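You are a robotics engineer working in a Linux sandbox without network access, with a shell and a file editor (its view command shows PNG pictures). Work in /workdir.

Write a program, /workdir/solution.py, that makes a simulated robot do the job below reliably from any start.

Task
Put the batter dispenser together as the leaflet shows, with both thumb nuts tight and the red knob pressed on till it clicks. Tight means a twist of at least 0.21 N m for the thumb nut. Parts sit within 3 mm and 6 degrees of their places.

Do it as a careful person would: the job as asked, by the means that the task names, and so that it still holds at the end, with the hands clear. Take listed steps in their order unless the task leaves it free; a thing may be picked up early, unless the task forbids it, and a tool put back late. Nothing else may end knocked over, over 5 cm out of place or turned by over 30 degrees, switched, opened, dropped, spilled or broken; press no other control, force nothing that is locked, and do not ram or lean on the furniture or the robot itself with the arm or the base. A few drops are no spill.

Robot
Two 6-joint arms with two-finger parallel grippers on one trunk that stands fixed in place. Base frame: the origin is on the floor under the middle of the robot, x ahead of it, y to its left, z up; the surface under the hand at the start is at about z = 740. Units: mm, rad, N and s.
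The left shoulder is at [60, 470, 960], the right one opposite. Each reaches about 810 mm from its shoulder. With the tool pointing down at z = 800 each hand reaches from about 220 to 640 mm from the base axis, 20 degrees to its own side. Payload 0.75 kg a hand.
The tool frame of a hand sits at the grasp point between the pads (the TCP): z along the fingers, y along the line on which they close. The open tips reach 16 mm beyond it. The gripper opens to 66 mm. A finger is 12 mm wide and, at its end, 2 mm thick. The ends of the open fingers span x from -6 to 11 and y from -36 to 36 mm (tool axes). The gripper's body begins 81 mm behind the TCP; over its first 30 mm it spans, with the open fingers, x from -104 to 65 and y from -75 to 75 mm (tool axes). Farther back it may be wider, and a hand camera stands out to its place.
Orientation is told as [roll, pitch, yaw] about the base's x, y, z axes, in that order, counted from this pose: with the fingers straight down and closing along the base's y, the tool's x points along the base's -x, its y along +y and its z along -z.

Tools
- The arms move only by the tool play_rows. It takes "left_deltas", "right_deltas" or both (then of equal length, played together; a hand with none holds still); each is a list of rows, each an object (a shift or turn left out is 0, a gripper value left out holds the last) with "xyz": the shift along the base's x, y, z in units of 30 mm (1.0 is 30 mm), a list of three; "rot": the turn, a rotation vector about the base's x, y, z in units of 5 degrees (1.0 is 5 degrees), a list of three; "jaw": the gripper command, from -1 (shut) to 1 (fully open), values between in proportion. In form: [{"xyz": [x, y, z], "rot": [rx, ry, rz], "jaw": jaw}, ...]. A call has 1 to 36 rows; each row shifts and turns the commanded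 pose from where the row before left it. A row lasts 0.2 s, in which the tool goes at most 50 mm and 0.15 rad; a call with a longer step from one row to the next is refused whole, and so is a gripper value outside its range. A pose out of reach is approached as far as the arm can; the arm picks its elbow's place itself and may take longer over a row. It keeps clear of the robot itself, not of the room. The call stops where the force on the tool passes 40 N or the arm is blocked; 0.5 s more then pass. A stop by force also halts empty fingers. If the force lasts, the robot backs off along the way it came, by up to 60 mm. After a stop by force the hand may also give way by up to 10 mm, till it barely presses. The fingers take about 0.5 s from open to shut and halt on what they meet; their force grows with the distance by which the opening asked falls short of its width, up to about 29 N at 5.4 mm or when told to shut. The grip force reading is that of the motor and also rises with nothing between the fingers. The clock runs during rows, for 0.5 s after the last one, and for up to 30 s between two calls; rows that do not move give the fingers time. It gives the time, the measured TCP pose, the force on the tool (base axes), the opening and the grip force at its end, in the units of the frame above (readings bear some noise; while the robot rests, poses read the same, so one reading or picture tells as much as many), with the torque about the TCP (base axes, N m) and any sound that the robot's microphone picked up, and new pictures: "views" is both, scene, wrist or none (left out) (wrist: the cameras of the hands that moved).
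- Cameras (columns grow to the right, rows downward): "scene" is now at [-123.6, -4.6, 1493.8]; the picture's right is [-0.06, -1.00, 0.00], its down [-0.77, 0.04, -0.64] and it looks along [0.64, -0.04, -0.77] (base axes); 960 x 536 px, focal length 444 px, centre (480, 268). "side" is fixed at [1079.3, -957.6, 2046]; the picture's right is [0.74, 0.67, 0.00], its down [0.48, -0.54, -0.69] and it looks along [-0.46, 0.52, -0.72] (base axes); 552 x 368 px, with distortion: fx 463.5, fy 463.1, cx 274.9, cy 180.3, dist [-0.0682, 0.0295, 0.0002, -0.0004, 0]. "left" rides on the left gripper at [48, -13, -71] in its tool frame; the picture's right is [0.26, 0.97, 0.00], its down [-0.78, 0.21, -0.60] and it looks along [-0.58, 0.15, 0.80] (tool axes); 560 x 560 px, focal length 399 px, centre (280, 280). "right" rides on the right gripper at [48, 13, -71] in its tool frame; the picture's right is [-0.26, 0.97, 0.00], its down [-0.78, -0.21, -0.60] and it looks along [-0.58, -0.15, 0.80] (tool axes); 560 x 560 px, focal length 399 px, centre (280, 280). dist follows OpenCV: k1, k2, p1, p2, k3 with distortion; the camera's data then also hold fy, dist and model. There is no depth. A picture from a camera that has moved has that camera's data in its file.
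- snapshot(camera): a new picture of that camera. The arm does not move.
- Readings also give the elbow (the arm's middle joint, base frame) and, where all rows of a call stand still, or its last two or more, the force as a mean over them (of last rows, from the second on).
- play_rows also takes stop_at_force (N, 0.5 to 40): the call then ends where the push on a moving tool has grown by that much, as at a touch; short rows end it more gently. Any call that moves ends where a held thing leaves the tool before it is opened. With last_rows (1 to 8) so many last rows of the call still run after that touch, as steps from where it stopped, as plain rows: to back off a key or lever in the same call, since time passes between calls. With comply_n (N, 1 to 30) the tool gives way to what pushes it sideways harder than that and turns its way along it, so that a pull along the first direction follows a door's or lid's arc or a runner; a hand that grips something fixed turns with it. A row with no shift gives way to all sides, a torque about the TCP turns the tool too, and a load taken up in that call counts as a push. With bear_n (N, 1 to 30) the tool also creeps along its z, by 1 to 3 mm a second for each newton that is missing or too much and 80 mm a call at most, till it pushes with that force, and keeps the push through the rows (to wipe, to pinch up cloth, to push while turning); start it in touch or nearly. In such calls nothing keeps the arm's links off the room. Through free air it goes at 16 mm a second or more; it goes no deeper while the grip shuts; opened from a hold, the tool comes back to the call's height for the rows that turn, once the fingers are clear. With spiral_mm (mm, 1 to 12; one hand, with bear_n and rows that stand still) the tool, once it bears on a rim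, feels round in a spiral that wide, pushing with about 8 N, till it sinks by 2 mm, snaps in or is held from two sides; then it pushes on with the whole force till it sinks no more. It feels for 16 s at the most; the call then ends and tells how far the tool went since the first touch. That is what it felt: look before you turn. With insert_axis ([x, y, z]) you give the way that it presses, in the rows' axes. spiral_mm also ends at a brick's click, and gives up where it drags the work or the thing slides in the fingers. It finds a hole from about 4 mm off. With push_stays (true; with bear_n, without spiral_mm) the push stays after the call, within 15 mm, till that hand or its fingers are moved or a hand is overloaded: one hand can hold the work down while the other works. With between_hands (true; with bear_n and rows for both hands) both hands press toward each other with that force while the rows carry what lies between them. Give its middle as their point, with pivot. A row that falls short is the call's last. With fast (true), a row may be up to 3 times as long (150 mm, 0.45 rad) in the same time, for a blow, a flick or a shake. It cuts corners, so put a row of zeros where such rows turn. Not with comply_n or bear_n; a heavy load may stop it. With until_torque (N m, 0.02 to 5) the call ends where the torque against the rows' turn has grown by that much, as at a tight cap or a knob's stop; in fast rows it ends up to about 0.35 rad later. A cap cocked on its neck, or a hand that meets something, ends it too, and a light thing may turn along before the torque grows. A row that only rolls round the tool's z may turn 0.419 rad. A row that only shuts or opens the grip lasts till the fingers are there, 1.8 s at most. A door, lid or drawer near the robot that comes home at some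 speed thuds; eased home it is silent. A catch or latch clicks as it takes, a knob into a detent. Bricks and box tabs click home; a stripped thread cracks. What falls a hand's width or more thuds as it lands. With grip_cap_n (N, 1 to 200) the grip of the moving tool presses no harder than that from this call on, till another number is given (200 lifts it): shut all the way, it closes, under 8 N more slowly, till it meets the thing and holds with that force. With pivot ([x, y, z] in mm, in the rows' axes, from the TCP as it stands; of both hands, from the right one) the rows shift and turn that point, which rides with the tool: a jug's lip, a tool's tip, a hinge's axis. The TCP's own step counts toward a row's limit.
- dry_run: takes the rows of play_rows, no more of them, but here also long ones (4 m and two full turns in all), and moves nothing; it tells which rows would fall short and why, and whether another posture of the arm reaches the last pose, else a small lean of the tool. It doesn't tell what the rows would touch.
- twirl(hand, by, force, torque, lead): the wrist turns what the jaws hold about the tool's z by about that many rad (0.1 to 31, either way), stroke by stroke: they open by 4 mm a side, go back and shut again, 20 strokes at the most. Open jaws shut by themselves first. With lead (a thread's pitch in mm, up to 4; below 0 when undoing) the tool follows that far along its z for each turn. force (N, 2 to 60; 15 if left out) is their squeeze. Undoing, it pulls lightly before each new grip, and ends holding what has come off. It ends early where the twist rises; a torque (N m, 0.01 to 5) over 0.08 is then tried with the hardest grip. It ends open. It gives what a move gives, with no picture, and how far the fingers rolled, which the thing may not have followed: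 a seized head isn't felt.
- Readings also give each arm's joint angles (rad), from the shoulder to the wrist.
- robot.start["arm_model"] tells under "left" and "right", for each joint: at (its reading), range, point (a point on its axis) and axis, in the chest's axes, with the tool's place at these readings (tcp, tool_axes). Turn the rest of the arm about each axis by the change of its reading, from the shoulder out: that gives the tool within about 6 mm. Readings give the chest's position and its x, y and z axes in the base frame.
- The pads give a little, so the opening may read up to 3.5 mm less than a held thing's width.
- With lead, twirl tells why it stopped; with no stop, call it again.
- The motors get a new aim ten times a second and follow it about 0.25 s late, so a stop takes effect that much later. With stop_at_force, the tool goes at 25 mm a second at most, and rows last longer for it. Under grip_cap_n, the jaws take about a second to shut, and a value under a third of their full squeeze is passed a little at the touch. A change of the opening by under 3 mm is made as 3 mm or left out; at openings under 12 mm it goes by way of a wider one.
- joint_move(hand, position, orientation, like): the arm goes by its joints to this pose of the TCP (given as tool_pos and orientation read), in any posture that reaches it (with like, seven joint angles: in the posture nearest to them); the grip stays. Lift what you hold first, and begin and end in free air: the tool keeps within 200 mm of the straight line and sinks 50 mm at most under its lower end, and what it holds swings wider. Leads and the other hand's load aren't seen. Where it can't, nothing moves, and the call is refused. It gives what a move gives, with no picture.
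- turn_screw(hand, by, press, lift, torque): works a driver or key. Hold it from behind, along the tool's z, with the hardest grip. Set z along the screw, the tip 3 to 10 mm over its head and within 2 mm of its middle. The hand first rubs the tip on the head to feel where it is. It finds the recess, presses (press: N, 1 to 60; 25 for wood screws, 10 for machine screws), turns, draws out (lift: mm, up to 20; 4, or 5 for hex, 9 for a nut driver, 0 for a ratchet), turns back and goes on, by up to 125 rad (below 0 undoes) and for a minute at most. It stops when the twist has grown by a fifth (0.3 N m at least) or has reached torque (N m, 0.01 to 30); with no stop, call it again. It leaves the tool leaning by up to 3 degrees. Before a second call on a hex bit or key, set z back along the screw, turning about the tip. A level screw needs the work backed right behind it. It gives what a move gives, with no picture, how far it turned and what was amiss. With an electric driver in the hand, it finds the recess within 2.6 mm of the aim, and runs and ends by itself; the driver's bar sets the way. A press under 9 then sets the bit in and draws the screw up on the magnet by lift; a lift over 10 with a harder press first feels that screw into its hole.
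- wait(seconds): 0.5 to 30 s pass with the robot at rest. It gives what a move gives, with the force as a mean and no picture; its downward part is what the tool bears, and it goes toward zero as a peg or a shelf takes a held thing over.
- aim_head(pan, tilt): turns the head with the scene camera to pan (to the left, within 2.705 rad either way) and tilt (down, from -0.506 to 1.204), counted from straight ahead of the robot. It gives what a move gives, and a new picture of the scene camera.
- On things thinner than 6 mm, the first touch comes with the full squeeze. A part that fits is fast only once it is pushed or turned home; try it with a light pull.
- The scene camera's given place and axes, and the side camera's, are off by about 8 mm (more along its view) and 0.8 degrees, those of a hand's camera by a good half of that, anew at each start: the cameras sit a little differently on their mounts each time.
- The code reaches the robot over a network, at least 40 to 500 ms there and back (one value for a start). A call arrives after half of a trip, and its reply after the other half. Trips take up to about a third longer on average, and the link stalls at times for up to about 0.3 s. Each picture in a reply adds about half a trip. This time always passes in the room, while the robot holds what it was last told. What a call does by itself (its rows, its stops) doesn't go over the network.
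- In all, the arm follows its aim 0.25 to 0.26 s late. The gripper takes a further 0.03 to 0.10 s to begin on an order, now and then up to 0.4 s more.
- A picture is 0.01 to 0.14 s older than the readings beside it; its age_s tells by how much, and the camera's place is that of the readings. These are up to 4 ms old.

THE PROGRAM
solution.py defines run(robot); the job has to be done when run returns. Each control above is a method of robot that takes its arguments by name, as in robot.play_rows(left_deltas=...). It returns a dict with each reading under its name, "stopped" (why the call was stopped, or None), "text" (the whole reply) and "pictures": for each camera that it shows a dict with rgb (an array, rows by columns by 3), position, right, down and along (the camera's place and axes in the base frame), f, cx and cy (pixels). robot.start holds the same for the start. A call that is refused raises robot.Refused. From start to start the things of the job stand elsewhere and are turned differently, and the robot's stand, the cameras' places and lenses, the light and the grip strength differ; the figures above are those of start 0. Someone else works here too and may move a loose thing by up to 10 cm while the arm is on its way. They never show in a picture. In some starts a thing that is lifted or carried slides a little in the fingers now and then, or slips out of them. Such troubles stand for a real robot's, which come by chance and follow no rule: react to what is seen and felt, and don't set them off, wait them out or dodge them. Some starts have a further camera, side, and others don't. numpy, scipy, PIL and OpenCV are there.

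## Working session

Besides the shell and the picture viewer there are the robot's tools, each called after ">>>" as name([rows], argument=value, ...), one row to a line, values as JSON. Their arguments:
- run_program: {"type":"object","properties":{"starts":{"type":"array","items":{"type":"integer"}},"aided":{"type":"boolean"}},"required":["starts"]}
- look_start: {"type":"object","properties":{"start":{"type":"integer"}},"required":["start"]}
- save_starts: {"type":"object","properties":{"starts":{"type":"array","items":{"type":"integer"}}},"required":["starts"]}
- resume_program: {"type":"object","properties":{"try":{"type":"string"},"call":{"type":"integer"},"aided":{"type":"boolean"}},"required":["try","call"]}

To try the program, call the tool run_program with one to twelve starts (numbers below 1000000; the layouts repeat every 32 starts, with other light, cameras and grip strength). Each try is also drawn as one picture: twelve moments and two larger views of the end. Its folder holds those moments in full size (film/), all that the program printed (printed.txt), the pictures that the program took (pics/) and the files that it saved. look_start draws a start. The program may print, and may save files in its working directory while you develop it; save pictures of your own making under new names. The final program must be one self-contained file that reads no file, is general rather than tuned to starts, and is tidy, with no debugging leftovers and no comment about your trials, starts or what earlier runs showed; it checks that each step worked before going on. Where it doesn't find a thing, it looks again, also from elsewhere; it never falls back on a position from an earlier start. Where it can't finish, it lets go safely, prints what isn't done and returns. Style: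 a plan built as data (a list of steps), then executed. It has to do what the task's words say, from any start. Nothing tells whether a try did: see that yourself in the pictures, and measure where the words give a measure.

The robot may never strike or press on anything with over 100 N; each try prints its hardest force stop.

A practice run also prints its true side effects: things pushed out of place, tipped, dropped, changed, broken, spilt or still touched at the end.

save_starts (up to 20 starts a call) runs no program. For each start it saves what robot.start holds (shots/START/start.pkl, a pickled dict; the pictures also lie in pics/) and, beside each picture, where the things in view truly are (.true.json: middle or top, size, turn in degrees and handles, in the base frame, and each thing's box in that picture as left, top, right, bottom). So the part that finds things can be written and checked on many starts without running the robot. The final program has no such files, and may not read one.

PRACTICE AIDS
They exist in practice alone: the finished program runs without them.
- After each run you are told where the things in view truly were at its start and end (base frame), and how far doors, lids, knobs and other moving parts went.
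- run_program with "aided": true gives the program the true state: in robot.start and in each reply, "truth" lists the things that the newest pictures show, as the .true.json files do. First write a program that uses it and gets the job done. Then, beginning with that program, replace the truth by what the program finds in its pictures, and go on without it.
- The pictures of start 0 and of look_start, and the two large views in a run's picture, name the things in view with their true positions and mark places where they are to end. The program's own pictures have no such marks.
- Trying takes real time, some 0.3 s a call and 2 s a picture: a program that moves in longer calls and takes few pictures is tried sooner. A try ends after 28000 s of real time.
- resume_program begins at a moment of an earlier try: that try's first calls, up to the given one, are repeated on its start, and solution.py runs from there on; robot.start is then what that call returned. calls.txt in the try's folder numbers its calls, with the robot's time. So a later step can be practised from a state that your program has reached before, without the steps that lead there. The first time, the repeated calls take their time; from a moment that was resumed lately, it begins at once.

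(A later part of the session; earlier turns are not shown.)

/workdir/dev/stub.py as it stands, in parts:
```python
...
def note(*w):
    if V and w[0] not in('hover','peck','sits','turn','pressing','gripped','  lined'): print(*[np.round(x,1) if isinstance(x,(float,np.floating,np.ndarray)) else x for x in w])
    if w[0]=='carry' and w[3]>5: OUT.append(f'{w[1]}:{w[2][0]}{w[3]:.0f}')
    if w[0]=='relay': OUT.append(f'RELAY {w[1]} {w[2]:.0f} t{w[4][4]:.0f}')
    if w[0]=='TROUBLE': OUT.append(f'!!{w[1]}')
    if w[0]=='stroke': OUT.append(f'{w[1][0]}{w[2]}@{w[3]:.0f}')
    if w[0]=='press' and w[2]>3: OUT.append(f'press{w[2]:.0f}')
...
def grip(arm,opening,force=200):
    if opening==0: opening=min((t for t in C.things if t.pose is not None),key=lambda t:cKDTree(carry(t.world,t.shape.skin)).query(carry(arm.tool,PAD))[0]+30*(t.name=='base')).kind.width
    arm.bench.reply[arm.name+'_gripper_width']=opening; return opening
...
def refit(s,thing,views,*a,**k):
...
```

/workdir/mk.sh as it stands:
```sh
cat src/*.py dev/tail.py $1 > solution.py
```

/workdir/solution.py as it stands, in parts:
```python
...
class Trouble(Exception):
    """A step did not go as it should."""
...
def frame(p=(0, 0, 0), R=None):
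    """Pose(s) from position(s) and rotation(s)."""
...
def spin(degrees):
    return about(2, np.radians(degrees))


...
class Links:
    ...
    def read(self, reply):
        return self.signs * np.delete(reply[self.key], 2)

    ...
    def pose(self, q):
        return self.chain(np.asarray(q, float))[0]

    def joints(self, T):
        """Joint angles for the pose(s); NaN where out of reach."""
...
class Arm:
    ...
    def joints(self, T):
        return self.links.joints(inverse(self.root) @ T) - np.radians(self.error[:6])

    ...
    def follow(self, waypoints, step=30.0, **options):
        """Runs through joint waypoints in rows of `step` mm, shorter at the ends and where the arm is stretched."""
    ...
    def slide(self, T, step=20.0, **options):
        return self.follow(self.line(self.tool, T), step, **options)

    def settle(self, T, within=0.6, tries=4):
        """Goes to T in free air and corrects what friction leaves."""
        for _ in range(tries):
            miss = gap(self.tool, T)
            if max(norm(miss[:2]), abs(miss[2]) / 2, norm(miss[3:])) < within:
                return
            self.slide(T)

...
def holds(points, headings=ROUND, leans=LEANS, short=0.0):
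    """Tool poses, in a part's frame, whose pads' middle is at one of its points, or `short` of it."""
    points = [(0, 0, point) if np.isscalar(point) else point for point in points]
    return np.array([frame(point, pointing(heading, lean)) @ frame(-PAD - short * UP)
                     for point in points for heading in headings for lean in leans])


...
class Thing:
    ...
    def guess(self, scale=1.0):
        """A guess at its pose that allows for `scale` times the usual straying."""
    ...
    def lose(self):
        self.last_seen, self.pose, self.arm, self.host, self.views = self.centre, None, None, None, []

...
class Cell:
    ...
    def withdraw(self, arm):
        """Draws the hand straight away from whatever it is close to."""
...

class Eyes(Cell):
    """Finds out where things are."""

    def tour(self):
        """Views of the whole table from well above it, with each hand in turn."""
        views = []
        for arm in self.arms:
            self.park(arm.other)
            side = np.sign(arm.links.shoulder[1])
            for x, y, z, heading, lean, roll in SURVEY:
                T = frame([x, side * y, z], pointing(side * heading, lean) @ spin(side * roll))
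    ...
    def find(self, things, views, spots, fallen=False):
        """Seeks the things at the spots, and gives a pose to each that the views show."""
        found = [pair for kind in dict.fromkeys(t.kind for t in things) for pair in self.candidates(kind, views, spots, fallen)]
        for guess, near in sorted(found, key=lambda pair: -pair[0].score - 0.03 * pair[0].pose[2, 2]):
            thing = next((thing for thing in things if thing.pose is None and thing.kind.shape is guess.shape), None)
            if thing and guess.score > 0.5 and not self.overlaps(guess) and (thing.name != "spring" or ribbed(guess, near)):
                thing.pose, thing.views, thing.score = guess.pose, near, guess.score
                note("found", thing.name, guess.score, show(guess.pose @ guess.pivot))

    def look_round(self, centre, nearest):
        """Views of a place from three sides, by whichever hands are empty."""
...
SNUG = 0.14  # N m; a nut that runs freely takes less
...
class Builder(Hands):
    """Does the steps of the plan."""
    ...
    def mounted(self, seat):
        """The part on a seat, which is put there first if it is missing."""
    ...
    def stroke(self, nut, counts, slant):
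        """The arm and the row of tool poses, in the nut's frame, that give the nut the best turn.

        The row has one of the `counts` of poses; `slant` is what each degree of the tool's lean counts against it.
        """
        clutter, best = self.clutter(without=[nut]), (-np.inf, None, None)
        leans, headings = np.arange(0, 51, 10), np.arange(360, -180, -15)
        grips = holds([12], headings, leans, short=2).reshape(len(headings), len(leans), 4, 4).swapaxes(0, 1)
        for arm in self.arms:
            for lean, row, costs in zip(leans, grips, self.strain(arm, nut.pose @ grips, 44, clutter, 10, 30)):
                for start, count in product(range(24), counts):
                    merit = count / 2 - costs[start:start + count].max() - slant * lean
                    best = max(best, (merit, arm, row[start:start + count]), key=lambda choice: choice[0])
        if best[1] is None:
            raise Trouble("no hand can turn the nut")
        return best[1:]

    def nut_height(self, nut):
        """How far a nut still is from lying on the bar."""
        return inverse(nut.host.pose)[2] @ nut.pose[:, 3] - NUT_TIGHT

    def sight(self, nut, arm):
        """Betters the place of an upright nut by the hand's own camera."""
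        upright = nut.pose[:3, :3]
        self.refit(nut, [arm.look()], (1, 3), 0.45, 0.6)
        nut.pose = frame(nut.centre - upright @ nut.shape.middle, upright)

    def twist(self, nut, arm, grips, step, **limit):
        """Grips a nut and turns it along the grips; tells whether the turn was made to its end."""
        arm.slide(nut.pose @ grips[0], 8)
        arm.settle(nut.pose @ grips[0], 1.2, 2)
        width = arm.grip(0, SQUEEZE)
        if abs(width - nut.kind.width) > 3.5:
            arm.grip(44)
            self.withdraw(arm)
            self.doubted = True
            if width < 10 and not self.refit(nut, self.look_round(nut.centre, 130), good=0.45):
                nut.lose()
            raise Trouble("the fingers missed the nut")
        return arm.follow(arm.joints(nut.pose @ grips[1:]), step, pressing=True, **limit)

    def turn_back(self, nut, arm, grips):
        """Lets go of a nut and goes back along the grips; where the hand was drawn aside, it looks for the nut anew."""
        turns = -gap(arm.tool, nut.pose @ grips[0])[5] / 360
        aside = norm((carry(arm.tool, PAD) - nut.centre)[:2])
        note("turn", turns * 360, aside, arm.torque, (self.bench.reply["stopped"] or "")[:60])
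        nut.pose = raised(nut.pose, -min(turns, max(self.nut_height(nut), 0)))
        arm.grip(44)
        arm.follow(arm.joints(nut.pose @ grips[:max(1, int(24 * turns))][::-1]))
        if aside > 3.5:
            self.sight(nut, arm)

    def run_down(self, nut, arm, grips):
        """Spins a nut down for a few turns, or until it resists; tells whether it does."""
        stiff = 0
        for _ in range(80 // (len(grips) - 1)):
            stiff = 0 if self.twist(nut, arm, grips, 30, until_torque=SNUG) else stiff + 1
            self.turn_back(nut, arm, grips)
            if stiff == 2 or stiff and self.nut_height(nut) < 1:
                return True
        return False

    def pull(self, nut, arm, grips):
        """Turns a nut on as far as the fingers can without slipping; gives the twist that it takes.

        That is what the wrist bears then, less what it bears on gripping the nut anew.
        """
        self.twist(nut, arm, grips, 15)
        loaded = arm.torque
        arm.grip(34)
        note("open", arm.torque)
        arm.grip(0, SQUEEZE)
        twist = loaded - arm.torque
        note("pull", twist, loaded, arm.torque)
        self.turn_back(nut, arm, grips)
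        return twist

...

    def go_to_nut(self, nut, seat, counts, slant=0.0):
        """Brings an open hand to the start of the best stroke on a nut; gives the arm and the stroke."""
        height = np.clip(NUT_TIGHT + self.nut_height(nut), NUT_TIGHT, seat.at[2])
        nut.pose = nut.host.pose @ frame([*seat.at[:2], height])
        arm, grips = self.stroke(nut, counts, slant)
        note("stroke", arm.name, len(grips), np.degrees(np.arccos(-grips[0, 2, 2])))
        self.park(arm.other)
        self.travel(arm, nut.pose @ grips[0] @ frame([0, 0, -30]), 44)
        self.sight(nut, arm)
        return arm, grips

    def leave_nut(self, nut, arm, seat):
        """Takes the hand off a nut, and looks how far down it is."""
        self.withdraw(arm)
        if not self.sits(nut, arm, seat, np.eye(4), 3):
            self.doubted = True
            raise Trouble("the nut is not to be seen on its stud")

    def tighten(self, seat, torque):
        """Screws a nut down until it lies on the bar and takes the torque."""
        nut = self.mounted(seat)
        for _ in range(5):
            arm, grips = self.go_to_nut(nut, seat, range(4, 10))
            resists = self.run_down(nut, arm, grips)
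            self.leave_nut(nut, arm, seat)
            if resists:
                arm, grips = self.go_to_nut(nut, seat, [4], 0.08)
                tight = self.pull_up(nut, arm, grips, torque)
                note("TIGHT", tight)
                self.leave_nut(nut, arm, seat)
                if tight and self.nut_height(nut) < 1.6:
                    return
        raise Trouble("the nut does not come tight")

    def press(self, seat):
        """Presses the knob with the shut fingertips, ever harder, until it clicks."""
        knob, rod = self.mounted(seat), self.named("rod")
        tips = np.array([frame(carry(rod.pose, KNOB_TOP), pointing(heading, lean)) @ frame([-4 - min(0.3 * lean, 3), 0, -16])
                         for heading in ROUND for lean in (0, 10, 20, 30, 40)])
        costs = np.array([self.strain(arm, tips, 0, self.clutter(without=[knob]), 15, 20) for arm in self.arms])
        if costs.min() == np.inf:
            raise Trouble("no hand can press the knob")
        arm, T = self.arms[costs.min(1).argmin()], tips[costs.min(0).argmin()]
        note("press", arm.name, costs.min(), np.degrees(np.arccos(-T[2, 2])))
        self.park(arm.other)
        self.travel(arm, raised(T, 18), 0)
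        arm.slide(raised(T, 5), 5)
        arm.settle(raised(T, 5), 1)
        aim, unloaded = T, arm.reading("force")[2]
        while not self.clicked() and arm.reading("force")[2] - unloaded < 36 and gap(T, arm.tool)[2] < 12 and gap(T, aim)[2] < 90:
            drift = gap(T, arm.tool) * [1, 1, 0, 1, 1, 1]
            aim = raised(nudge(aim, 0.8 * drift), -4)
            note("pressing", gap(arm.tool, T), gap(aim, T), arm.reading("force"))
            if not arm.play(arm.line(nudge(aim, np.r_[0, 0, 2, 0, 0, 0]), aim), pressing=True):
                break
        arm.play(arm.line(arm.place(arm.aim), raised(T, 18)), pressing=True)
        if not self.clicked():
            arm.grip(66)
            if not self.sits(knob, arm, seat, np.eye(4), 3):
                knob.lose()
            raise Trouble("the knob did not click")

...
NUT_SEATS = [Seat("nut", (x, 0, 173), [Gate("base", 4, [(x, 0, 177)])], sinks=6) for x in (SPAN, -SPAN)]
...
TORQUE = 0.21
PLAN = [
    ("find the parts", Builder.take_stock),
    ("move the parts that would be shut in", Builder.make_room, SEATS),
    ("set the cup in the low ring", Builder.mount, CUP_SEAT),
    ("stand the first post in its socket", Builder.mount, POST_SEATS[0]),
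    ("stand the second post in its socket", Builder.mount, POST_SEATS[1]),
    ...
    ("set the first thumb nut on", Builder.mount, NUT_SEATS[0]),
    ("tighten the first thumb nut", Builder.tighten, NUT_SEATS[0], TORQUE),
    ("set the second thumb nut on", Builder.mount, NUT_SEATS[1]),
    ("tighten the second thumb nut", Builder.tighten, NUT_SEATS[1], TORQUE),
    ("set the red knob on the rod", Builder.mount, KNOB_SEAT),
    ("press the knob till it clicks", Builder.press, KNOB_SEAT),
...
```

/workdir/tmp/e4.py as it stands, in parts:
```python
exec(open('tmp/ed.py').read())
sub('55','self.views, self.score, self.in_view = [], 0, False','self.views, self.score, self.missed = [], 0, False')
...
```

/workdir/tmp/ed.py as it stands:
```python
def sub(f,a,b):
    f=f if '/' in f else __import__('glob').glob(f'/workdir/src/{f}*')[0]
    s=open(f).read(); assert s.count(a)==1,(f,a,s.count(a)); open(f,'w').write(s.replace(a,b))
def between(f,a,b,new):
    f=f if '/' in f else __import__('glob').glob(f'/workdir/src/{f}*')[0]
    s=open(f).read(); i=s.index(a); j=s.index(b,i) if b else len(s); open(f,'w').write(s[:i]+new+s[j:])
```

```bash
cd /workdir; python3 - <<'E'
exec(open('tmp/ed.py').read())
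sub('65','''        for guess, near in sorted(found, key=lambda pair: -pair[0].score - 0.03 * pair[0].pose[2, 2]):
''','''        for guess, near in sorted(found, key=lambda pair: -likeness(pair[0], fallen)):
''')
sub('65','''

class Eyes(Cell):''','''

def likeness(guess, fallen):
    """Ranks rival guesses: things mostly stand upright, but after a fall the one that explains more outline wins."""
    return guess.score + (0.08 * np.log(guess.seen + 1) if fallen else 0.03 * guess.pose[2, 2])


class Eyes(Cell):''')
sub('80','holds([12], headings, leans, short=2)','holds([12], headings, leans, short=3.2)')
between('80','    def twist(self, nut','    def turn_back','''    def grip_nut(self, nut, arm, grip):
        """Shuts the fingers on a nut's rim, and tries again if they catch on something else."""
        for _ in range(2):
            arm.slide(nut.pose @ grip, 8)
            arm.settle(nut.pose @ grip, 1.2, 3)
            width = arm.grip(0, SQUEEZE)
            if abs(width - nut.kind.width) < 1.6:
                return
            arm.grip(44)
            arm.slide(nut.pose @ grip @ frame([0, 0, -30]), 8)
            self.sight(nut, arm)
        self.withdraw(arm)
        self.doubted = True
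        if width < 10 and not self.refit(nut, self.look_round(nut.centre, 130), good=0.45):
            nut.lose()
        raise Trouble("the fingers missed the nut")

''')
between('80','    def run_down(self','    def go_to_nut','''    def run_down(self, nut, arm, grips):
        """Spins a nut down for a few turns, or until it resists; tells whether it does."""
        stiff = 0
        for _ in range(80 // (len(grips) - 1)):
            self.grip_nut(nut, arm, grips[0])
            stiff = 0 if arm.follow(arm.joints(nut.pose @ grips[1:]), pressing=True, until_torque=SNUG) else stiff + 1
            self.turn_back(nut, arm, grips)
            if stiff == 2 or stiff and self.nut_height(nut) < 1:
                return True
        return False

    def pull(self, nut, arm, grips):
        """Turns a nut on bit by bit, so that the fingers catch on its flutes; gives the twist that it bore."""
        self.grip_nut(nut, arm, grips[0])
        twists, widths = [], []
        for angle in range(3, 15 * len(grips) - 14, 3):
            arm.slide(nut.pose @ frame(R=spin(-angle)) @ grips[0], pressing=True)
            twists.append(arm.torque)
            widths.append(arm.opening)
        note("pull", np.sort(twists)[-2], np.ptp(widths), np.round(100 * np.array(twists)).astype(int), np.array(widths))
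        self.turn_back(nut, arm, grips)
        return np.sort(twists)[-2]

''')
between('80','    def tighten(self','    def press(self','''    def screw_down(self, seat):
        """Screws a nut down until it lies on the bar."""
        nut = self.mounted(seat)
        for _ in range(6):
            arm, grips = self.go_to_nut(nut, seat, range(4, 10))
            resists = self.run_down(nut, arm, grips)
            self.leave_nut(nut, arm, seat)
            if resists and self.nut_height(nut) < 1.6:
                return
        raise Trouble("the nut does not go down")

    def tighten(self, seat, torque):
        """Pulls a nut up until it has borne the torque twice running."""
        nut = self.mounted(seat)
        if self.nut_height(nut) > 1.6:
            self.screw_down(seat)
        arm, grips = self.go_to_nut(nut, seat, [4], 0.08)
        twists = [self.pull(nut, arm, grips) for _ in range(3)]
        while min(twists[-2:]) < torque and len(twists) < 6:
            twists.append(self.pull(nut, arm, grips))
        self.leave_nut(nut, arm, seat)
        if min(twists[-2:]) < torque:
            self.screw_down(seat)
            raise Trouble("the nut did not come tight")

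''')
between('90','    ("tighten the first thumb nut"','    ("set the red knob','''    ("screw the first thumb nut down", Builder.screw_down, NUT_SEATS[0]),
    ("set the second thumb nut on", Builder.mount, NUT_SEATS[1]),
    ("screw the second thumb nut down", Builder.screw_down, NUT_SEATS[1]),
    ("tighten the second thumb nut", Builder.tighten, NUT_SEATS[1], TORQUE),
    ("tighten the first thumb nut", Builder.tighten, NUT_SEATS[0], TORQUE),
''')
E
cat > dev/e32.py <<'E'

def again(c,seat):
    global SQUEEZE
    nut=c.mounted(seat); arm,grips=c.go_to_nut(nut,seat,[4],0.08); keep=SQUEEZE
    try:
        for SQUEEZE in (keep,keep,200): note('EXTRA',SQUEEZE); c.pull(nut,arm,grips)
    finally: SQUEEZE=keep
    c.leave_nut(nut,arm,seat)
PLAN[-2:-2]=[('again 2',again,NUT_SEATS[1]),('again 1',again,NUT_SEATS[0])]
E
grep -n "pull\|twist\|tighten\|run_down" dev/stub.py; sed -n 1,200p dev/stub.py | grep -n "Builder\.\|def " | head -40; sh mk.sh dev/e32.py; python3 -c "import ast;ast.parse(open('solution.py').read())"; python3 -m pyflakes solution.py 2>/dev/null | head
```

```text
25:        tgt=[t for t in C.things if t.pose is not None and t.arm is None and norm(t.centre-arm.tool[:3,3])<t.shape.radius+30] if fn in('twist','press','turn_back') else []
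46:_pull=Builder.pull; Builder.pull=lambda *a:0.3+0*_pull(*a)
5:def note(*w):
12:def who():
15:def setq(arm,q):
17:def play(arm,path,opening=None,pressing=False,**o):
30:def grip(arm,opening,force=200):
33:def look(arm):
37:def refit(s,thing,views,*a,**k):
46:_pull=Builder.pull; Builder.pull=lambda *a:0.3+0*_pull(*a)
47:Builder.refit=refit; Builder.confirm=Builder.agree=Builder.inspect=lambda *a:None
49:def world(s):
```

```bash
cd /workdir; sed -i "s/fn in('twist','press','turn_back')/fn in('grip_nut','run_down','pull','press','turn_back')/" dev/stub.py; sed -n 1,4p dev/stub.py; tail -12 dev/stub.py | cut -c1-200
```

```text
"""planner test: perfect arms, no pictures. python3 dev/stub.py [-v] starts"""
exec(open('/workdir/dev/o.py').read()); sys.path.insert(0,'/workdir/tmp'); from tab import truth
N={'dispenser base':'base','batter funnel':'funnel','bridge bar':'bar','drip catcher':'cup','square post':'post','valve rod':'rod','coil spring':'spring','portion ring':'ring','thumb nut':'nut','lift knob':'knob'}
V='-v' in sys.argv; OUT=[]
                ring=p+16*spin(ROUND)[:,:,0]; w=-((ground(ring)-740)[:,None]*(ring-p)).sum(0)+[1e-3,0,0]; R=turn(t['tilt']*unit(np.cross(UP,w)))@R
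            th.pose=frame(p,R)@frame(-th.shape.middle); c.things.append(th)
    return c
if __name__=='__main__':
  _print=print
  for s in [int(a) for a in sys.argv[1:] if a!='-v']:
    OUT.clear(); t0=time.time(); c=world(s)
    if len(c.things)<12: print(s,'missing',sorted(t.name for t in c.things)); continue
    for label,action,*args in PLAN[1:]:
        try: action(c,*args)
        except Trouble as e: OUT.append(f'!!{label}: {e}'); break
    c.stand_clear(); print(s,f'{time.time()-t0:.0f}s',*dict.fromkeys(OUT),sep=' | ',flush=True)
```

```bash
cd /workdir; (python3 dev/stub.py 14 & python3 dev/stub.py 27 & python3 dev/stub.py 20 & wait) 2>&1 | cut -c1-400; sh mk.sh dev/e32.py; rm -rf tmp/src_044; cp -r src tmp/src_044; df -h /workdir | tail -1
```

```text
20 | 117s | cup:l6 | l7@40 | nut:l9 | r9@0 | r4@0 | l4@30
27 | 146s | r5@40 | r9@20 | r4@10 | r4@40
14 | 150s | RELAY spring 4 t0 | RELAY ring 9 t0 | post:linf | RELAY post 3 t0 | rod:r6 | ring:l5 | bar:l8 | l9@30 | l9@20 | l4@10 | l4@20
/dev/vda        252G  9.1G   73G  12% /
```

>>> run_program(starts=[60,78,59,52,53,32,33,34,38,40,45,50], aided=true)

```text
start 60: the program ran to its end; ended at 2841 s after 1029 calls; force stops 0; side effects: none; picture: runs/044_start60/film.png
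truly, at the start (base frame, mm): dispenser base middle [415.0, -135.0, 759.0], turned 78.0 degrees; drip catcher middle [252.0, 112.0, 757.0], turned 54.0 degrees; square post middle [530.0, -295.0, 829.0], turned -90.0 degrees; square post middle [530.0, -370.0, 829.0], turned -90.0 degrees; batter funnel middle [505.0, 85.0, 800.0], turned -90.0 degrees; valve rod middle [435.0, -370.0, 815.0], turned -90.0 degrees; coil spring middle [240.0, -318.0, 755.0], turned 1.0 degrees; portion ring middle [522.0, -170.0, 749.0], turned 82.0 degrees; bridge bar middle [310.0, -125.0, 754.0], turned -90.0 degrees; thumb nut middle [386.0, 51.0, 756.0], turned -171.0 degrees; thumb nut middle [326.0, 105.0, 756.0], turned -134.0 degrees; lift knob middle [253.0, -180.0, 751.0], turned 109.0 degrees; number ball middle [315.0, 265.0, 762.0], turned -90.0 degrees; number ball middle [370.0, 293.0, 762.0], turned -90.0 degrees; number ball middle [315.0, 320.0, 762.0], turned -90.0 degrees; batter dispenser leaflet middle [691.0, -125.0, 873.0], turned -90.0 degrees
truly, at the end (base frame, mm): dispenser base middle [415.0, -135.0, 759.0], turned 78.0 degrees; drip catcher middle [416.0, -135.0, 767.0], turned 2.0 degrees; square post middle [432.0, -59.0, 835.0], turned -13.0 degrees; square post middle [398.0, -212.0, 835.0], turned -14.0 degrees; batter funnel middle [415.0, -136.0, 846.0], turned -102.0 degrees; valve rod middle [415.0, -136.0, 863.0], turned -54.0 degrees; portion ring middle [416.0, -136.0, 877.0], turned 169.0 degrees; bridge bar middle [415.0, -136.0, 903.0], turned 78.0 degrees; thumb nut middle [398.0, -212.0, 915.0], turned 157.0 degrees; thumb nut middle [432.0, -59.0, 915.0], turned 171.0 degrees; lift knob middle [415.0, -136.0, 930.0], turned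 117.0 degrees; number ball middle [315.0, 375.0, 762.0], turned -90.0 degrees; number ball middle [315.0, 320.0, 762.0], turned -90.0 degrees; number ball middle [370.0, 348.0, 762.0], turned -90.0 degrees; hand wheel middle [310.0, 530.0, 765.0], turned -90.0 degrees; number ball middle [370.0, 293.0, 762.0], turned -90.0 degrees
The dispenser is put together.
calls 1029 cpu 328 MB 522 heard ['snap']

start 78: the program ran to its end; ended at 3538 s after 1197 calls; force stops 0; side effects: none; picture: runs/044_start78/film.png
truly, at the start (base frame, mm): dispenser base middle [512.0, 87.0, 759.0], turned -138.0 degrees; drip catcher middle [395.0, 301.0, 761.0], turned -101.0 degrees; square post middle [580.0, -95.0, 829.0], turned -90.0 degrees; square post middle [580.0, -170.0, 829.0], turned -90.0 degrees; batter funnel middle [555.0, 331.0, 800.0], turned -99.0 degrees; valve rod middle [485.0, -170.0, 815.0], turned -90.0 degrees; coil spring middle [524.0, -214.0, 763.0], turned 78.0 degrees; bridge bar middle [332.0, 68.0, 750.0], turned -90.0 degrees; thumb nut middle [331.0, 296.0, 756.0], turned -99.0 degrees; thumb nut middle [422.0, 228.0, 756.0], turned -25.0 degrees; lift knob middle [302.0, -121.0, 751.0], turned -11.0 degrees; upper globe half middle [560.0, 505.0, 785.0], turned -90.0 degrees; batter dispenser leaflet middle [741.0, 84.0, 873.0], turned -90.0 degrees
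truly, at the end (base frame, mm): dispenser base middle [512.0, 87.0, 759.0], turned -139.0 degrees; drip catcher middle [513.0, 86.0, 767.0], turned -136.0 degrees; square post middle [570.0, 139.0, 835.0], turned 40.0 degrees; square post middle [453.0, 35.0, 835.0], turned -140.0 degrees; batter funnel middle [512.0, 88.0, 846.0], turned -139.0 degrees; valve rod middle [511.0, 88.0, 863.0], turned -151.0 degrees; coil spring middle [511.0, 88.0, 883.0], turned 37.0 degrees; bridge bar middle [512.0, 88.0, 903.0], turned 41.0 degrees; thumb nut middle [453.0, 35.0, 915.0], turned -72.0 degrees; thumb nut middle [570.0, 139.0, 915.0], turned -175.0 degrees; lift knob middle [511.0, 88.0, 930.0], turned -18.0 degrees; upper globe half middle [560.0, 505.0, 785.0], turned -90.0 degrees; hand wheel middle [360.0, 730.0, 765.0], turned -90.0 degrees
Trying to move the parts that would be shut in: the spring slipped from the fingers.
Trying to set the cup in the low ring: the cup is no longer where it was.
Trying to hang the funnel on the studs: the funnel did not reach its seat.
The dispenser is put together.
calls 1197 cpu 407 MB 426 heard ['snap']

start 59: the program ran to its end; ended at 3806 s after 1326 calls; force stops 0; side effects: none; picture: runs/044_start59/film.png
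truly, at the start (base frame, mm): dispenser base middle [473.0, -10.0, 759.0], turned -178.0 degrees; drip catcher middle [394.0, 313.0, 757.0], turned 19.0 degrees; square post middle [530.0, -195.0, 829.0], turned -90.0 degrees; square post middle [530.0, -270.0, 829.0], turned -90.0 degrees; batter funnel middle [505.0, 185.0, 800.0], turned -90.0 degrees; valve rod middle [435.0, -270.0, 815.0], turned -90.0 degrees; coil spring middle [352.0, -327.0, 755.0], turned -90.0 degrees; portion ring middle [277.0, -172.0, 757.0], turned -154.0 degrees; bridge bar middle [324.0, -25.0, 754.0], turned -85.0 degrees; thumb nut middle [377.0, 217.0, 756.0], turned -155.0 degrees; thumb nut middle [259.0, 17.0, 748.0], turned -25.0 degrees; lift knob middle [345.0, -208.0, 759.0], turned 44.0 degrees; batter dispenser leaflet middle [691.0, -25.0, 873.0], turned -90.0 degrees; number ball middle [315.0, 365.0, 762.0], turned -90.0 degrees
truly, at the end (base frame, mm): dispenser base middle [473.0, -11.0, 759.0], turned -179.0 degrees; drip catcher middle [473.0, -11.0, 767.0], turned 50.0 degrees; square post middle [395.0, -12.0, 835.0], turned -1.0 degrees; batter funnel middle [472.0, -11.0, 846.0], turned 2.0 degrees; valve rod middle [472.0, -11.0, 863.0], turned -106.0 degrees; bridge bar middle [472.0, -11.0, 903.0], turned -179.0 degrees; thumb nut middle [551.0, -9.0, 915.0], turned 46.0 degrees; thumb nut middle [395.0, -12.0, 915.0], turned -124.0 degrees; lift knob middle [472.0, -11.0, 930.0], turned 117.0 degrees; number ball middle [315.0, 420.0, 762.0], turned -90.0 degrees; number ball middle [315.0, 365.0, 762.0], turned -90.0 degrees; number ball middle [315.0, 475.0, 762.0], turned -90.0 degrees; number ball middle [370.0, 392.0, 762.0], turned -90.0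 degrees; number ball middle [370.0, 447.0, 762.0], turned -90.0 degrees; upper globe half middle [510.0, 405.0, 785.0], turned -90.0 degrees; hand wheel middle [310.0, 630.0, 765.0], turned -90.0 degrees
Trying to set the second thumb nut on: the nut is no longer where it was.
The dispenser is put together.
calls 1326 cpu 350 MB 423 heard ['snap']

start 52: the program ran to its end; ended at 3294 s after 1101 calls; force stops 0; side effects: none; picture: runs/044_start52/film.png
truly, at the start (base frame, mm): dispenser base middle [496.0, -69.0, 759.0], turned -90.0 degrees; drip catcher middle [426.0, 257.0, 753.0], turned -87.0 degrees; square post middle [580.0, -245.0, 829.0], turned -90.0 degrees; square post middle [580.0, -320.0, 829.0], turned -90.0 degrees; batter funnel middle [555.0, 135.0, 800.0], turned -90.0 degrees; valve rod middle [485.0, -320.0, 815.0], turned -90.0 degrees; coil spring middle [460.0, -243.0, 763.0], turned -21.0 degrees; portion ring middle [407.0, -202.0, 757.0], turned 79.0 degrees; bridge bar middle [376.0, -73.0, 754.0], turned -74.0 degrees; thumb nut middle [459.0, 134.0, 756.0], turned 14.0 degrees; thumb nut middle [344.0, 253.0, 748.0], turned -175.0 degrees; lift knob middle [664.0, -370.0, 751.0], turned -60.0 degrees; number ball middle [365.0, 315.0, 762.0], turned -90.0 degrees; number ball middle [420.0, 342.0, 762.0], turned -90.0 degrees; number ball middle [365.0, 370.0, 762.0], turned -90.0 degrees; number ball middle [420.0, 397.0, 762.0], turned -90.0 degrees
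truly, at the end (base frame, mm): dispenser base middle [496.0, -69.0, 759.0], turned -91.0 degrees; drip catcher middle [497.0, -70.0, 767.0], turned 137.0 degrees; square post middle [497.0, 9.0, 835.0], turned -2.0 degrees; square post middle [495.0, -147.0, 835.0], turned -92.0 degrees; batter funnel middle [496.0, -70.0, 846.0], turned -90.0 degrees; valve rod middle [497.0, -70.0, 863.0], turned -63.0 degrees; portion ring middle [497.0, -71.0, 877.0], turned 159.0 degrees; bridge bar middle [496.0, -69.0, 903.0], turned 90.0 degrees; thumb nut middle [495.0, -147.0, 915.0], turned -11.0 degrees; thumb nut middle [497.0, 9.0, 915.0], turned -133.0 degrees; lift knob middle [497.0, -70.0, 930.0], turned -15.0 degrees; number ball middle [365.0, 425.0, 762.0], turned -90.0 degrees; number ball middle [365.0, 370.0, 762.0], turned -90.0 degrees; number ball middle [365.0, 315.0, 762.0], turned -90.0 degrees; number ball middle [420.0, 397.0, 762.0], turned -90.0 degrees; number ball middle [420.0, 342.0, 762.0], turned -90.0 degrees
The dispenser is put together.
calls 1101 cpu 331 MB 494 heard ['snap']

start 53: the program ran to its end; ended at 3297 s after 1029 calls; force stops 0; side effects: none; picture: runs/044_start53/film.png
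truly, at the start (base frame, mm): dispenser base middle [453.0, 119.0, 759.0], turned -85.0 degrees; drip catcher middle [265.0, 394.0, 759.0], turned 86.0 degrees; square post middle [530.0, -45.0, 829.0], turned -90.0 degrees; square post middle [530.0, -120.0, 829.0], turned -90.0 degrees; batter funnel middle [505.0, 335.0, 800.0], turned -90.0 degrees; valve rod middle [435.0, -120.0, 815.0], turned -90.0 degrees; coil spring middle [544.0, 145.0, 755.0], turned -154.0 degrees; portion ring middle [343.0, -50.0, 757.0], turned -80.0 degrees; bridge bar middle [310.0, 132.0, 754.0], turned -92.0 degrees; thumb nut middle [249.0, 69.0, 748.0], turned -122.0 degrees; thumb nut middle [416.0, 283.0, 756.0], turned -105.0 degrees; lift knob middle [322.0, -178.0, 756.0], turned 91.0 degrees; batter dispenser leaflet middle [691.0, 125.0, 873.0], turned -90.0 degrees; number ball middle [315.0, 515.0, 762.0], turned -90.0 degrees; number ball middle [370.0, 542.0, 762.0], turned -90.0 degrees
truly, at the end (base frame, mm): dispenser base middle [452.0, 120.0, 759.0], turned -86.0 degrees; drip catcher middle [453.0, 119.0, 767.0], turned -29.0 degrees; square post middle [447.0, 198.0, 835.0], turned 3.0 degrees; square post middle [458.0, 42.0, 835.0], turned -88.0 degrees; batter funnel middle [452.0, 121.0, 846.0], turned -86.0 degrees; valve rod middle [452.0, 120.0, 863.0], turned -109.0 degrees; coil spring middle [452.0, 119.0, 883.0], turned -85.0 degrees; portion ring middle [451.0, 119.0, 877.0], turned -115.0 degrees; bridge bar middle [453.0, 121.0, 903.0], turned -86.0 degrees; thumb nut middle [458.0, 42.0, 915.0], turned -104.0 degrees; thumb nut middle [447.0, 198.0, 915.0], turned 164.0 degrees; lift knob middle [452.0, 120.0, 930.0], turned -145.0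 degrees; number ball middle [315.0, 515.0, 762.0], turned -90.0 degrees; number ball middle [370.0, 542.0, 762.0], turned -90.0 degrees; number ball middle [315.0, 570.0, 762.0], turned -90.0 degrees; number ball middle [370.0, 597.0, 762.0], turned -90.0 degrees
The dispenser is put together.
calls 1029 cpu 301 MB 398 heard ['snap']

start 32: the program ran to its end; ended at 3544 s after 1181 calls; force stops 0; side effects: none; picture: runs/044_start32/film.png
truly, at the start (base frame, mm): dispenser base middle [470.0, -31.0, 759.0], turned 127.0 degrees; drip catcher middle [387.0, 275.0, 759.0], turned -148.0 degrees; square post middle [530.0, -195.0, 829.0], turned -90.0 degrees; square post middle [530.0, -270.0, 829.0], turned -90.0 degrees; batter funnel middle [505.0, 185.0, 800.0], turned -90.0 degrees; valve rod middle [435.0, -270.0, 815.0], turned -90.0 degrees; coil spring middle [270.0, -338.0, 747.0], turned 139.0 degrees; portion ring middle [457.0, -326.0, 753.0], turned -40.0 degrees; bridge bar middle [335.0, -17.0, 751.0], turned -90.0 degrees; thumb nut middle [271.0, 40.0, 748.0], turned -58.0 degrees; thumb nut middle [400.0, 150.0, 756.0], turned 156.0 degrees; lift knob middle [263.0, -66.0, 751.0], turned 173.0 degrees; batter dispenser leaflet middle [691.0, -25.0, 873.0], turned -90.0 degrees; number ball middle [315.0, 365.0, 762.0], turned -90.0 degrees; number ball middle [370.0, 392.0, 762.0], turned -90.0 degrees
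truly, at the end (base frame, mm): dispenser base middle [470.0, -31.0, 759.0], turned 127.0 degrees; drip catcher middle [471.0, -32.0, 767.0], turned 99.0 degrees; square post middle [423.0, 31.0, 835.0], turned -54.0 degrees; square post middle [516.0, -93.0, 835.0], turned -54.0 degrees; batter funnel middle [470.0, -31.0, 846.0], turned -53.0 degrees; valve rod middle [470.0, -31.0, 863.0], turned -39.0 degrees; coil spring middle [469.0, -30.0, 883.0], turned 115.0 degrees; portion ring middle [469.0, -31.0, 877.0], turned 97.0 degrees; bridge bar middle [470.0, -31.0, 903.0], turned -53.0 degrees; thumb nut middle [516.0, -93.0, 915.0], turned -161.0 degrees; thumb nut middle [423.0, 31.0, 915.0], turned 11.0 degrees; lift knob middle [470.0, -31.0, 930.0], turned 86.0 degrees; number ball middle [315.0, 420.0, 762.0], turned -90.0 degrees; number ball middle [315.0, 365.0, 762.0], turned -90.0 degrees; number ball middle [315.0, 475.0, 762.0], turned -90.0 degrees; number ball middle [370.0, 392.0, 762.0], turned -90.0 degrees
Trying to screw the first thumb nut down: the fingers missed the nut.
The dispenser is put together.
calls 1181 cpu 353 MB 521 heard ['thud', 'snap']

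start 33: the program ran to its end; ended at 3217 s after 1016 calls; force stops 0; side effects: none; picture: runs/044_start33/film.png
truly, at the start (base frame, mm): dispenser base middle [423.0, -20.0, 759.0], turned -87.0 degrees; drip catcher middle [309.0, 282.0, 758.0], turned 114.0 degrees; square post middle [530.0, -195.0, 829.0], turned -90.0 degrees; square post middle [530.0, -270.0, 829.0], turned -90.0 degrees; batter funnel middle [505.0, 185.0, 800.0], turned -90.0 degrees; valve rod middle [435.0, -270.0, 815.0], turned -90.0 degrees; coil spring middle [456.0, -226.0, 763.0], turned -14.0 degrees; portion ring middle [540.0, -151.0, 757.0], turned -80.0 degrees; bridge bar middle [311.0, -28.0, 754.0], turned -92.0 degrees; thumb nut middle [255.0, -57.0, 748.0], turned -75.0 degrees; thumb nut middle [335.0, 147.0, 756.0], turned 78.0 degrees; lift knob middle [254.0, -176.0, 751.0], turned 4.0 degrees
truly, at the end (base frame, mm): dispenser base middle [423.0, -20.0, 759.0], turned -88.0 degrees; drip catcher middle [424.0, -22.0, 767.0], turned -35.0 degrees; square post middle [420.0, 58.0, 835.0], turned 0.0 degrees; square post middle [426.0, -98.0, 835.0], turned -90.0 degrees; batter funnel middle [424.0, -20.0, 846.0], turned -88.0 degrees; valve rod middle [424.0, -19.0, 863.0], turned -73.0 degrees; coil spring middle [425.0, -19.0, 883.0], turned 23.0 degrees; portion ring middle [426.0, -19.0, 877.0], turned -77.0 degrees; bridge bar middle [423.0, -20.0, 903.0], turned -88.0 degrees; thumb nut middle [426.0, -98.0, 915.0], turned -140.0 degrees; thumb nut middle [420.0, 58.0, 915.0], turned -53.0 degrees; lift knob middle [424.0, -19.0, 930.0], turned 37.0 degrees; number ball middle [315.0, 420.0, 762.0], turned -90.0 degrees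; number ball middle [315.0, 365.0, 762.0], turned -90.0 degrees; number ball middle [315.0, 475.0, 762.0], turned -90.0 degrees; number ball middle [370.0, 393.0, 762.0], turned -90.0 degrees
The dispenser is put together.
calls 1016 cpu 320 MB 512 heard ['snap']

start 34: the program ran to its end; ended at 3552 s after 1298 calls; force stops 0; side effects: none; picture: runs/044_start34/film.png
truly, at the start (base frame, mm): dispenser base middle [512.0, -32.0, 759.0], turned -17.0 degrees; drip catcher middle [389.0, 302.0, 753.0], turned 178.0 degrees; square post middle [580.0, -195.0, 829.0], turned -90.0 degrees; square post middle [580.0, -270.0, 829.0], turned -90.0 degrees; batter funnel middle [555.0, 185.0, 800.0], turned -90.0 degrees; valve rod middle [485.0, -270.0, 815.0], turned -90.0 degrees; coil spring middle [512.0, -336.0, 747.0], turned 0.0 degrees; portion ring middle [303.0, -74.0, 749.0], turned 41.0 degrees; bridge bar middle [360.0, -25.0, 754.0], turned -90.0 degrees; thumb nut middle [315.0, 237.0, 751.0], turned -40.0 degrees; thumb nut middle [381.0, -172.0, 756.0], turned -77.0 degrees; lift knob middle [306.0, -306.0, 751.0], turned 37.0 degrees; number ball middle [365.0, 365.0, 762.0], turned -90.0 degrees
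truly, at the end (base frame, mm): dispenser base middle [512.0, -32.0, 759.0], turned -18.0 degrees; drip catcher middle [512.0, -32.0, 767.0], turned -124.0 degrees; square post middle [438.0, -8.0, 835.0], turned -19.0 degrees; square post middle [586.0, -56.0, 835.0], turned -109.0 degrees; batter funnel middle [512.0, -31.0, 846.0], turned 163.0 degrees; valve rod middle [512.0, -32.0, 863.0], turned -107.0 degrees; coil spring middle [512.0, -32.0, 883.0], turned 122.0 degrees; portion ring middle [512.0, -33.0, 877.0], turned -50.0 degrees; bridge bar middle [512.0, -32.0, 903.0], turned -18.0 degrees; thumb nut middle [438.0, -8.0, 915.0], turned 71.0 degrees; thumb nut middle [586.0, -55.0, 915.0], turned -7.0 degrees; lift knob middle [512.0, -32.0, 930.0], turned 98.0 degrees; number ball middle [365.0, 420.0, 762.0], turned -90.0 degrees; number ball middle [365.0, 365.0, 762.0], turned -90.0 degrees; number ball middle [365.0, 475.0, 762.0], turned -90.0 degrees; number ball middle [420.0, 392.0, 762.0], turned -90.0 degrees
The dispenser is put together.
calls 1298 cpu 312 MB 494 heard ['snap']

start 38: the program ran to its end; ended at 4046 s after 1399 calls; force stops 0; side effects: none; picture: runs/044_start38/film.png
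truly, at the start (base frame, mm): dispenser base middle [374.0, -72.0, 759.0], turned -87.0 degrees; drip catcher middle [308.0, 255.0, 753.0], turned -170.0 degrees; square post middle [480.0, -245.0, 829.0], turned -90.0 degrees; square post middle [480.0, -320.0, 829.0], turned -90.0 degrees; batter funnel middle [455.0, 135.0, 800.0], turned -90.0 degrees; valve rod middle [385.0, -320.0, 815.0], turned -90.0 degrees; coil spring middle [221.0, -391.0, 755.0], turned 33.0 degrees; portion ring middle [304.0, -275.0, 757.0], turned -162.0 degrees; bridge bar middle [271.0, -65.0, 754.0], turned -84.0 degrees; thumb nut middle [442.0, 266.0, 748.0], turned -111.0 degrees; thumb nut middle [230.0, 114.0, 756.0], turned -53.0 degrees; lift knob middle [342.0, -379.0, 756.0], turned 147.0 degrees; batter dispenser leaflet middle [645.0, -7.0, 873.0], turned -90.0 degrees; number ball middle [265.0, 315.0, 762.0], turned -90.0 degrees; number ball middle [320.0, 343.0, 762.0], turned -90.0 degrees; upper globe half middle [460.0, 355.0, 785.0], turned -90.0 degrees
truly, at the end (base frame, mm): dispenser base middle [374.0, -72.0, 759.0], turned -87.0 degrees; drip catcher middle [375.0, -73.0, 767.0], turned 88.0 degrees; square post middle [369.0, 6.0, 835.0], turned 2.0 degrees; square post middle [378.0, -150.0, 835.0], turned -89.0 degrees; batter funnel middle [374.0, -72.0, 846.0], turned -87.0 degrees; valve rod middle [375.0, -72.0, 863.0], turned -71.0 degrees; coil spring middle [375.0, -73.0, 883.0], turned -6.0 degrees; portion ring middle [374.0, -74.0, 877.0], turned -143.0 degrees; bridge bar middle [374.0, -72.0, 903.0], turned -87.0 degrees; thumb nut middle [369.0, 6.0, 915.0], turned 67.0 degrees; thumb nut middle [378.0, -150.0, 915.0], turned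 -167.0 degrees; lift knob middle [375.0, -72.0, 930.0], turned -76.0 degrees; number ball middle [265.0, 425.0, 762.0], turned -90.0 degrees; number ball middle [265.0, 370.0, 762.0], turned -90.0 degrees; number ball middle [320.0, 398.0, 762.0], turned -90.0 degrees; number ball middle [320.0, 343.0, 762.0], turned -90.0 degrees
Trying to find the parts: the nut is nowhere to be seen.
The dispenser is put together.
calls 1399 cpu 603 MB 567 heard ['snap']

start 40: the program ran to its end; ended at 3016 s after 1057 calls; force stops 0; side effects: none; picture: runs/044_start40/film.png
truly, at the start (base frame, mm): dispenser base middle [432.0, -74.0, 759.0], turned -96.0 degrees; drip catcher middle [266.0, 174.0, 759.0], turned -156.0 degrees; square post middle [530.0, -245.0, 829.0], turned -90.0 degrees; square post middle [530.0, -320.0, 829.0], turned -90.0 degrees; batter funnel middle [505.0, 135.0, 800.0], turned -90.0 degrees; valve rod middle [435.0, -320.0, 815.0], turned -90.0 degrees; coil spring middle [532.0, -63.0, 755.0], turned -129.0 degrees; portion ring middle [254.0, -52.0, 749.0], turned 41.0 degrees; bridge bar middle [310.0, -75.0, 754.0], turned -90.0 degrees; thumb nut middle [336.0, 64.0, 756.0], turned 4.0 degrees; thumb nut middle [345.0, 176.0, 756.0], turned 51.0 degrees; lift knob middle [247.0, -314.0, 751.0], turned 173.0 degrees; number ball middle [315.0, 315.0, 762.0], turned -90.0 degrees; number ball middle [370.0, 343.0, 762.0], turned -90.0 degrees; number ball middle [315.0, 370.0, 762.0], turned -90.0 degrees
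truly, at the end (base frame, mm): dispenser base middle [432.0, -74.0, 759.0], turned -96.0 degrees; drip catcher middle [432.0, -75.0, 767.0], turned -28.0 degrees; square post middle [440.0, 3.0, 835.0], turned -8.0 degrees; square post middle [424.0, -152.0, 835.0], turned -98.0 degrees; batter funnel middle [433.0, -75.0, 846.0], turned -96.0 degrees; valve rod middle [433.0, -75.0, 863.0], turned -65.0 degrees; coil spring middle [432.0, -75.0, 883.0], turned -164.0 degrees; portion ring middle [431.0, -75.0, 877.0], turned -27.0 degrees; bridge bar middle [433.0, -75.0, 903.0], turned -96.0 degrees; thumb nut middle [424.0, -152.0, 915.0], turned -60.0 degrees; thumb nut middle [440.0, 3.0, 915.0], turned -98.0 degrees; lift knob middle [433.0, -75.0, 930.0], turned 92.0 degrees; number ball middle [315.0, 425.0, 762.0], turned -90.0 degrees; number ball middle [315.0, 370.0, 762.0], turned -90.0 degrees; number ball middle [370.0, 398.0, 762.0], turned -90.0 degrees; number ball middle [315.0, 315.0, 762.0], turned -90.0 degrees
The dispenser is put together.
calls 1057 cpu 343 MB 595 heard ['snap']

start 45: the program ran to its end; ended at 2899 s after 1060 calls; force stops 0; side effects: none; picture: runs/044_start45/film.png
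truly, at the start (base frame, mm): dispenser base middle [488.0, -23.0, 759.0], turned -90.0 degrees; drip catcher middle [414.0, 297.0, 753.0], turned -80.0 degrees; square post middle [580.0, -195.0, 829.0], turned -90.0 degrees; square post middle [580.0, -270.0, 829.0], turned -90.0 degrees; batter funnel middle [555.0, 185.0, 800.0], turned -90.0 degrees; valve rod middle [485.0, -270.0, 815.0], turned -90.0 degrees; coil spring middle [316.0, -291.0, 755.0], turned 160.0 degrees; portion ring middle [528.0, -208.0, 757.0], turned -36.0 degrees; bridge bar middle [364.0, -19.0, 754.0], turned -98.0 degrees; thumb nut middle [305.0, 300.0, 748.0], turned -140.0 degrees; thumb nut middle [371.0, 200.0, 756.0], turned 3.0 degrees; lift knob middle [691.0, -281.0, 751.0], turned 42.0 degrees; number ball middle [420.0, 393.0, 762.0], turned -90.0 degrees; upper globe half middle [560.0, 405.0, 785.0], turned -90.0 degrees; number ball middle [365.0, 475.0, 762.0], turned -90.0 degrees; batter dispenser leaflet middle [741.0, -25.0, 873.0], turned -90.0 degrees
truly, at the end (base frame, mm): dispenser base middle [488.0, -23.0, 759.0], turned -90.0 degrees; drip catcher middle [489.0, -24.0, 767.0], turned 175.0 degrees; square post middle [488.0, 54.0, 835.0], turned -2.0 degrees; square post middle [488.0, -101.0, 835.0], turned -92.0 degrees; batter funnel middle [488.0, -23.0, 846.0], turned -90.0 degrees; valve rod middle [488.0, -23.0, 863.0], turned -45.0 degrees; portion ring middle [489.0, -21.0, 877.0], turned -82.0 degrees; bridge bar middle [487.0, -23.0, 903.0], turned -90.0 degrees; thumb nut middle [488.0, 54.0, 915.0], turned 13.0 degrees; thumb nut middle [488.0, -101.0, 915.0], turned -152.0 degrees; lift knob middle [488.0, -23.0, 930.0], turned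 56.0 degrees; number ball middle [365.0, 420.0, 762.0], turned -90.0 degrees; number ball middle [365.0, 365.0, 762.0], turned -90.0 degrees; number ball middle [420.0, 393.0, 762.0], turned -90.0 degrees; number ball middle [420.0, 448.0, 762.0], turned -90.0 degrees; upper globe half middle [560.0, 405.0, 785.0], turned -90.0 degrees
The dispenser is put together.
calls 1060 cpu 303 MB 460 heard ['snap']

start 50: the program ran to its end; ended at 2943 s after 1050 calls; force stops 0; side effects: none; picture: runs/044_start50/film.png
truly, at the start (base frame, mm): dispenser base middle [403.0, 22.0, 759.0], turned -88.0 degrees; drip catcher middle [263.0, 335.0, 757.0], turned 35.0 degrees; square post middle [530.0, -145.0, 829.0], turned -90.0 degrees; square post middle [530.0, -220.0, 829.0], turned -90.0 degrees; batter funnel middle [505.0, 235.0, 800.0], turned -90.0 degrees; valve rod middle [435.0, -220.0, 815.0], turned -90.0 degrees; coil spring middle [532.0, 99.0, 755.0], turned 176.0 degrees; portion ring middle [642.0, -257.0, 749.0], turned -33.0 degrees; bridge bar middle [287.0, 20.0, 753.0], turned -81.0 degrees; thumb nut middle [383.0, 181.0, 756.0], turned -63.0 degrees; thumb nut middle [247.0, 251.0, 748.0], turned -119.0 degrees; lift knob middle [277.0, -167.0, 759.0], turned 73.0 degrees; number ball middle [315.0, 415.0, 762.0], turned -90.0 degrees; number ball middle [370.0, 442.0, 762.0], turned -90.0 degrees; upper globe half middle [510.0, 455.0, 785.0], turned -90.0 degrees; number ball middle [315.0, 470.0, 762.0], turned -90.0 degrees
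truly, at the end (base frame, mm): dispenser base middle [402.0, 21.0, 759.0], turned -89.0 degrees; drip catcher middle [403.0, 20.0, 767.0], turned -84.0 degrees; square post middle [400.0, 99.0, 835.0], turned 0.0 degrees; square post middle [404.0, -57.0, 835.0], turned 0.0 degrees; batter funnel middle [403.0, 22.0, 846.0], turned -89.0 degrees; valve rod middle [403.0, 22.0, 863.0], turned -88.0 degrees; coil spring middle [403.0, 22.0, 883.0], turned -168.0 degrees; portion ring middle [404.0, 22.0, 877.0], turned 15.0 degrees; bridge bar middle [403.0, 22.0, 903.0], turned -89.0 degrees; thumb nut middle [404.0, -57.0, 915.0], turned -63.0 degrees; thumb nut middle [400.0, 99.0, 915.0], turned 65.0 degrees; lift knob middle [403.0, 22.0, 930.0], turned -1.0 degrees; number ball middle [315.0, 415.0, 762.0], turned -90.0 degrees; number ball middle [315.0, 470.0, 762.0], turned -90.0 degrees; number ball middle [370.0, 442.0, 762.0], turned -90.0 degrees; number ball middle [370.0, 497.0, 762.0], turned -90.0 degrees
Trying to lay the bar over the rod and the studs: the bar has shifted.
The dispenser is put together.
calls 1050 cpu 318 MB 460 heard ['snap']
```

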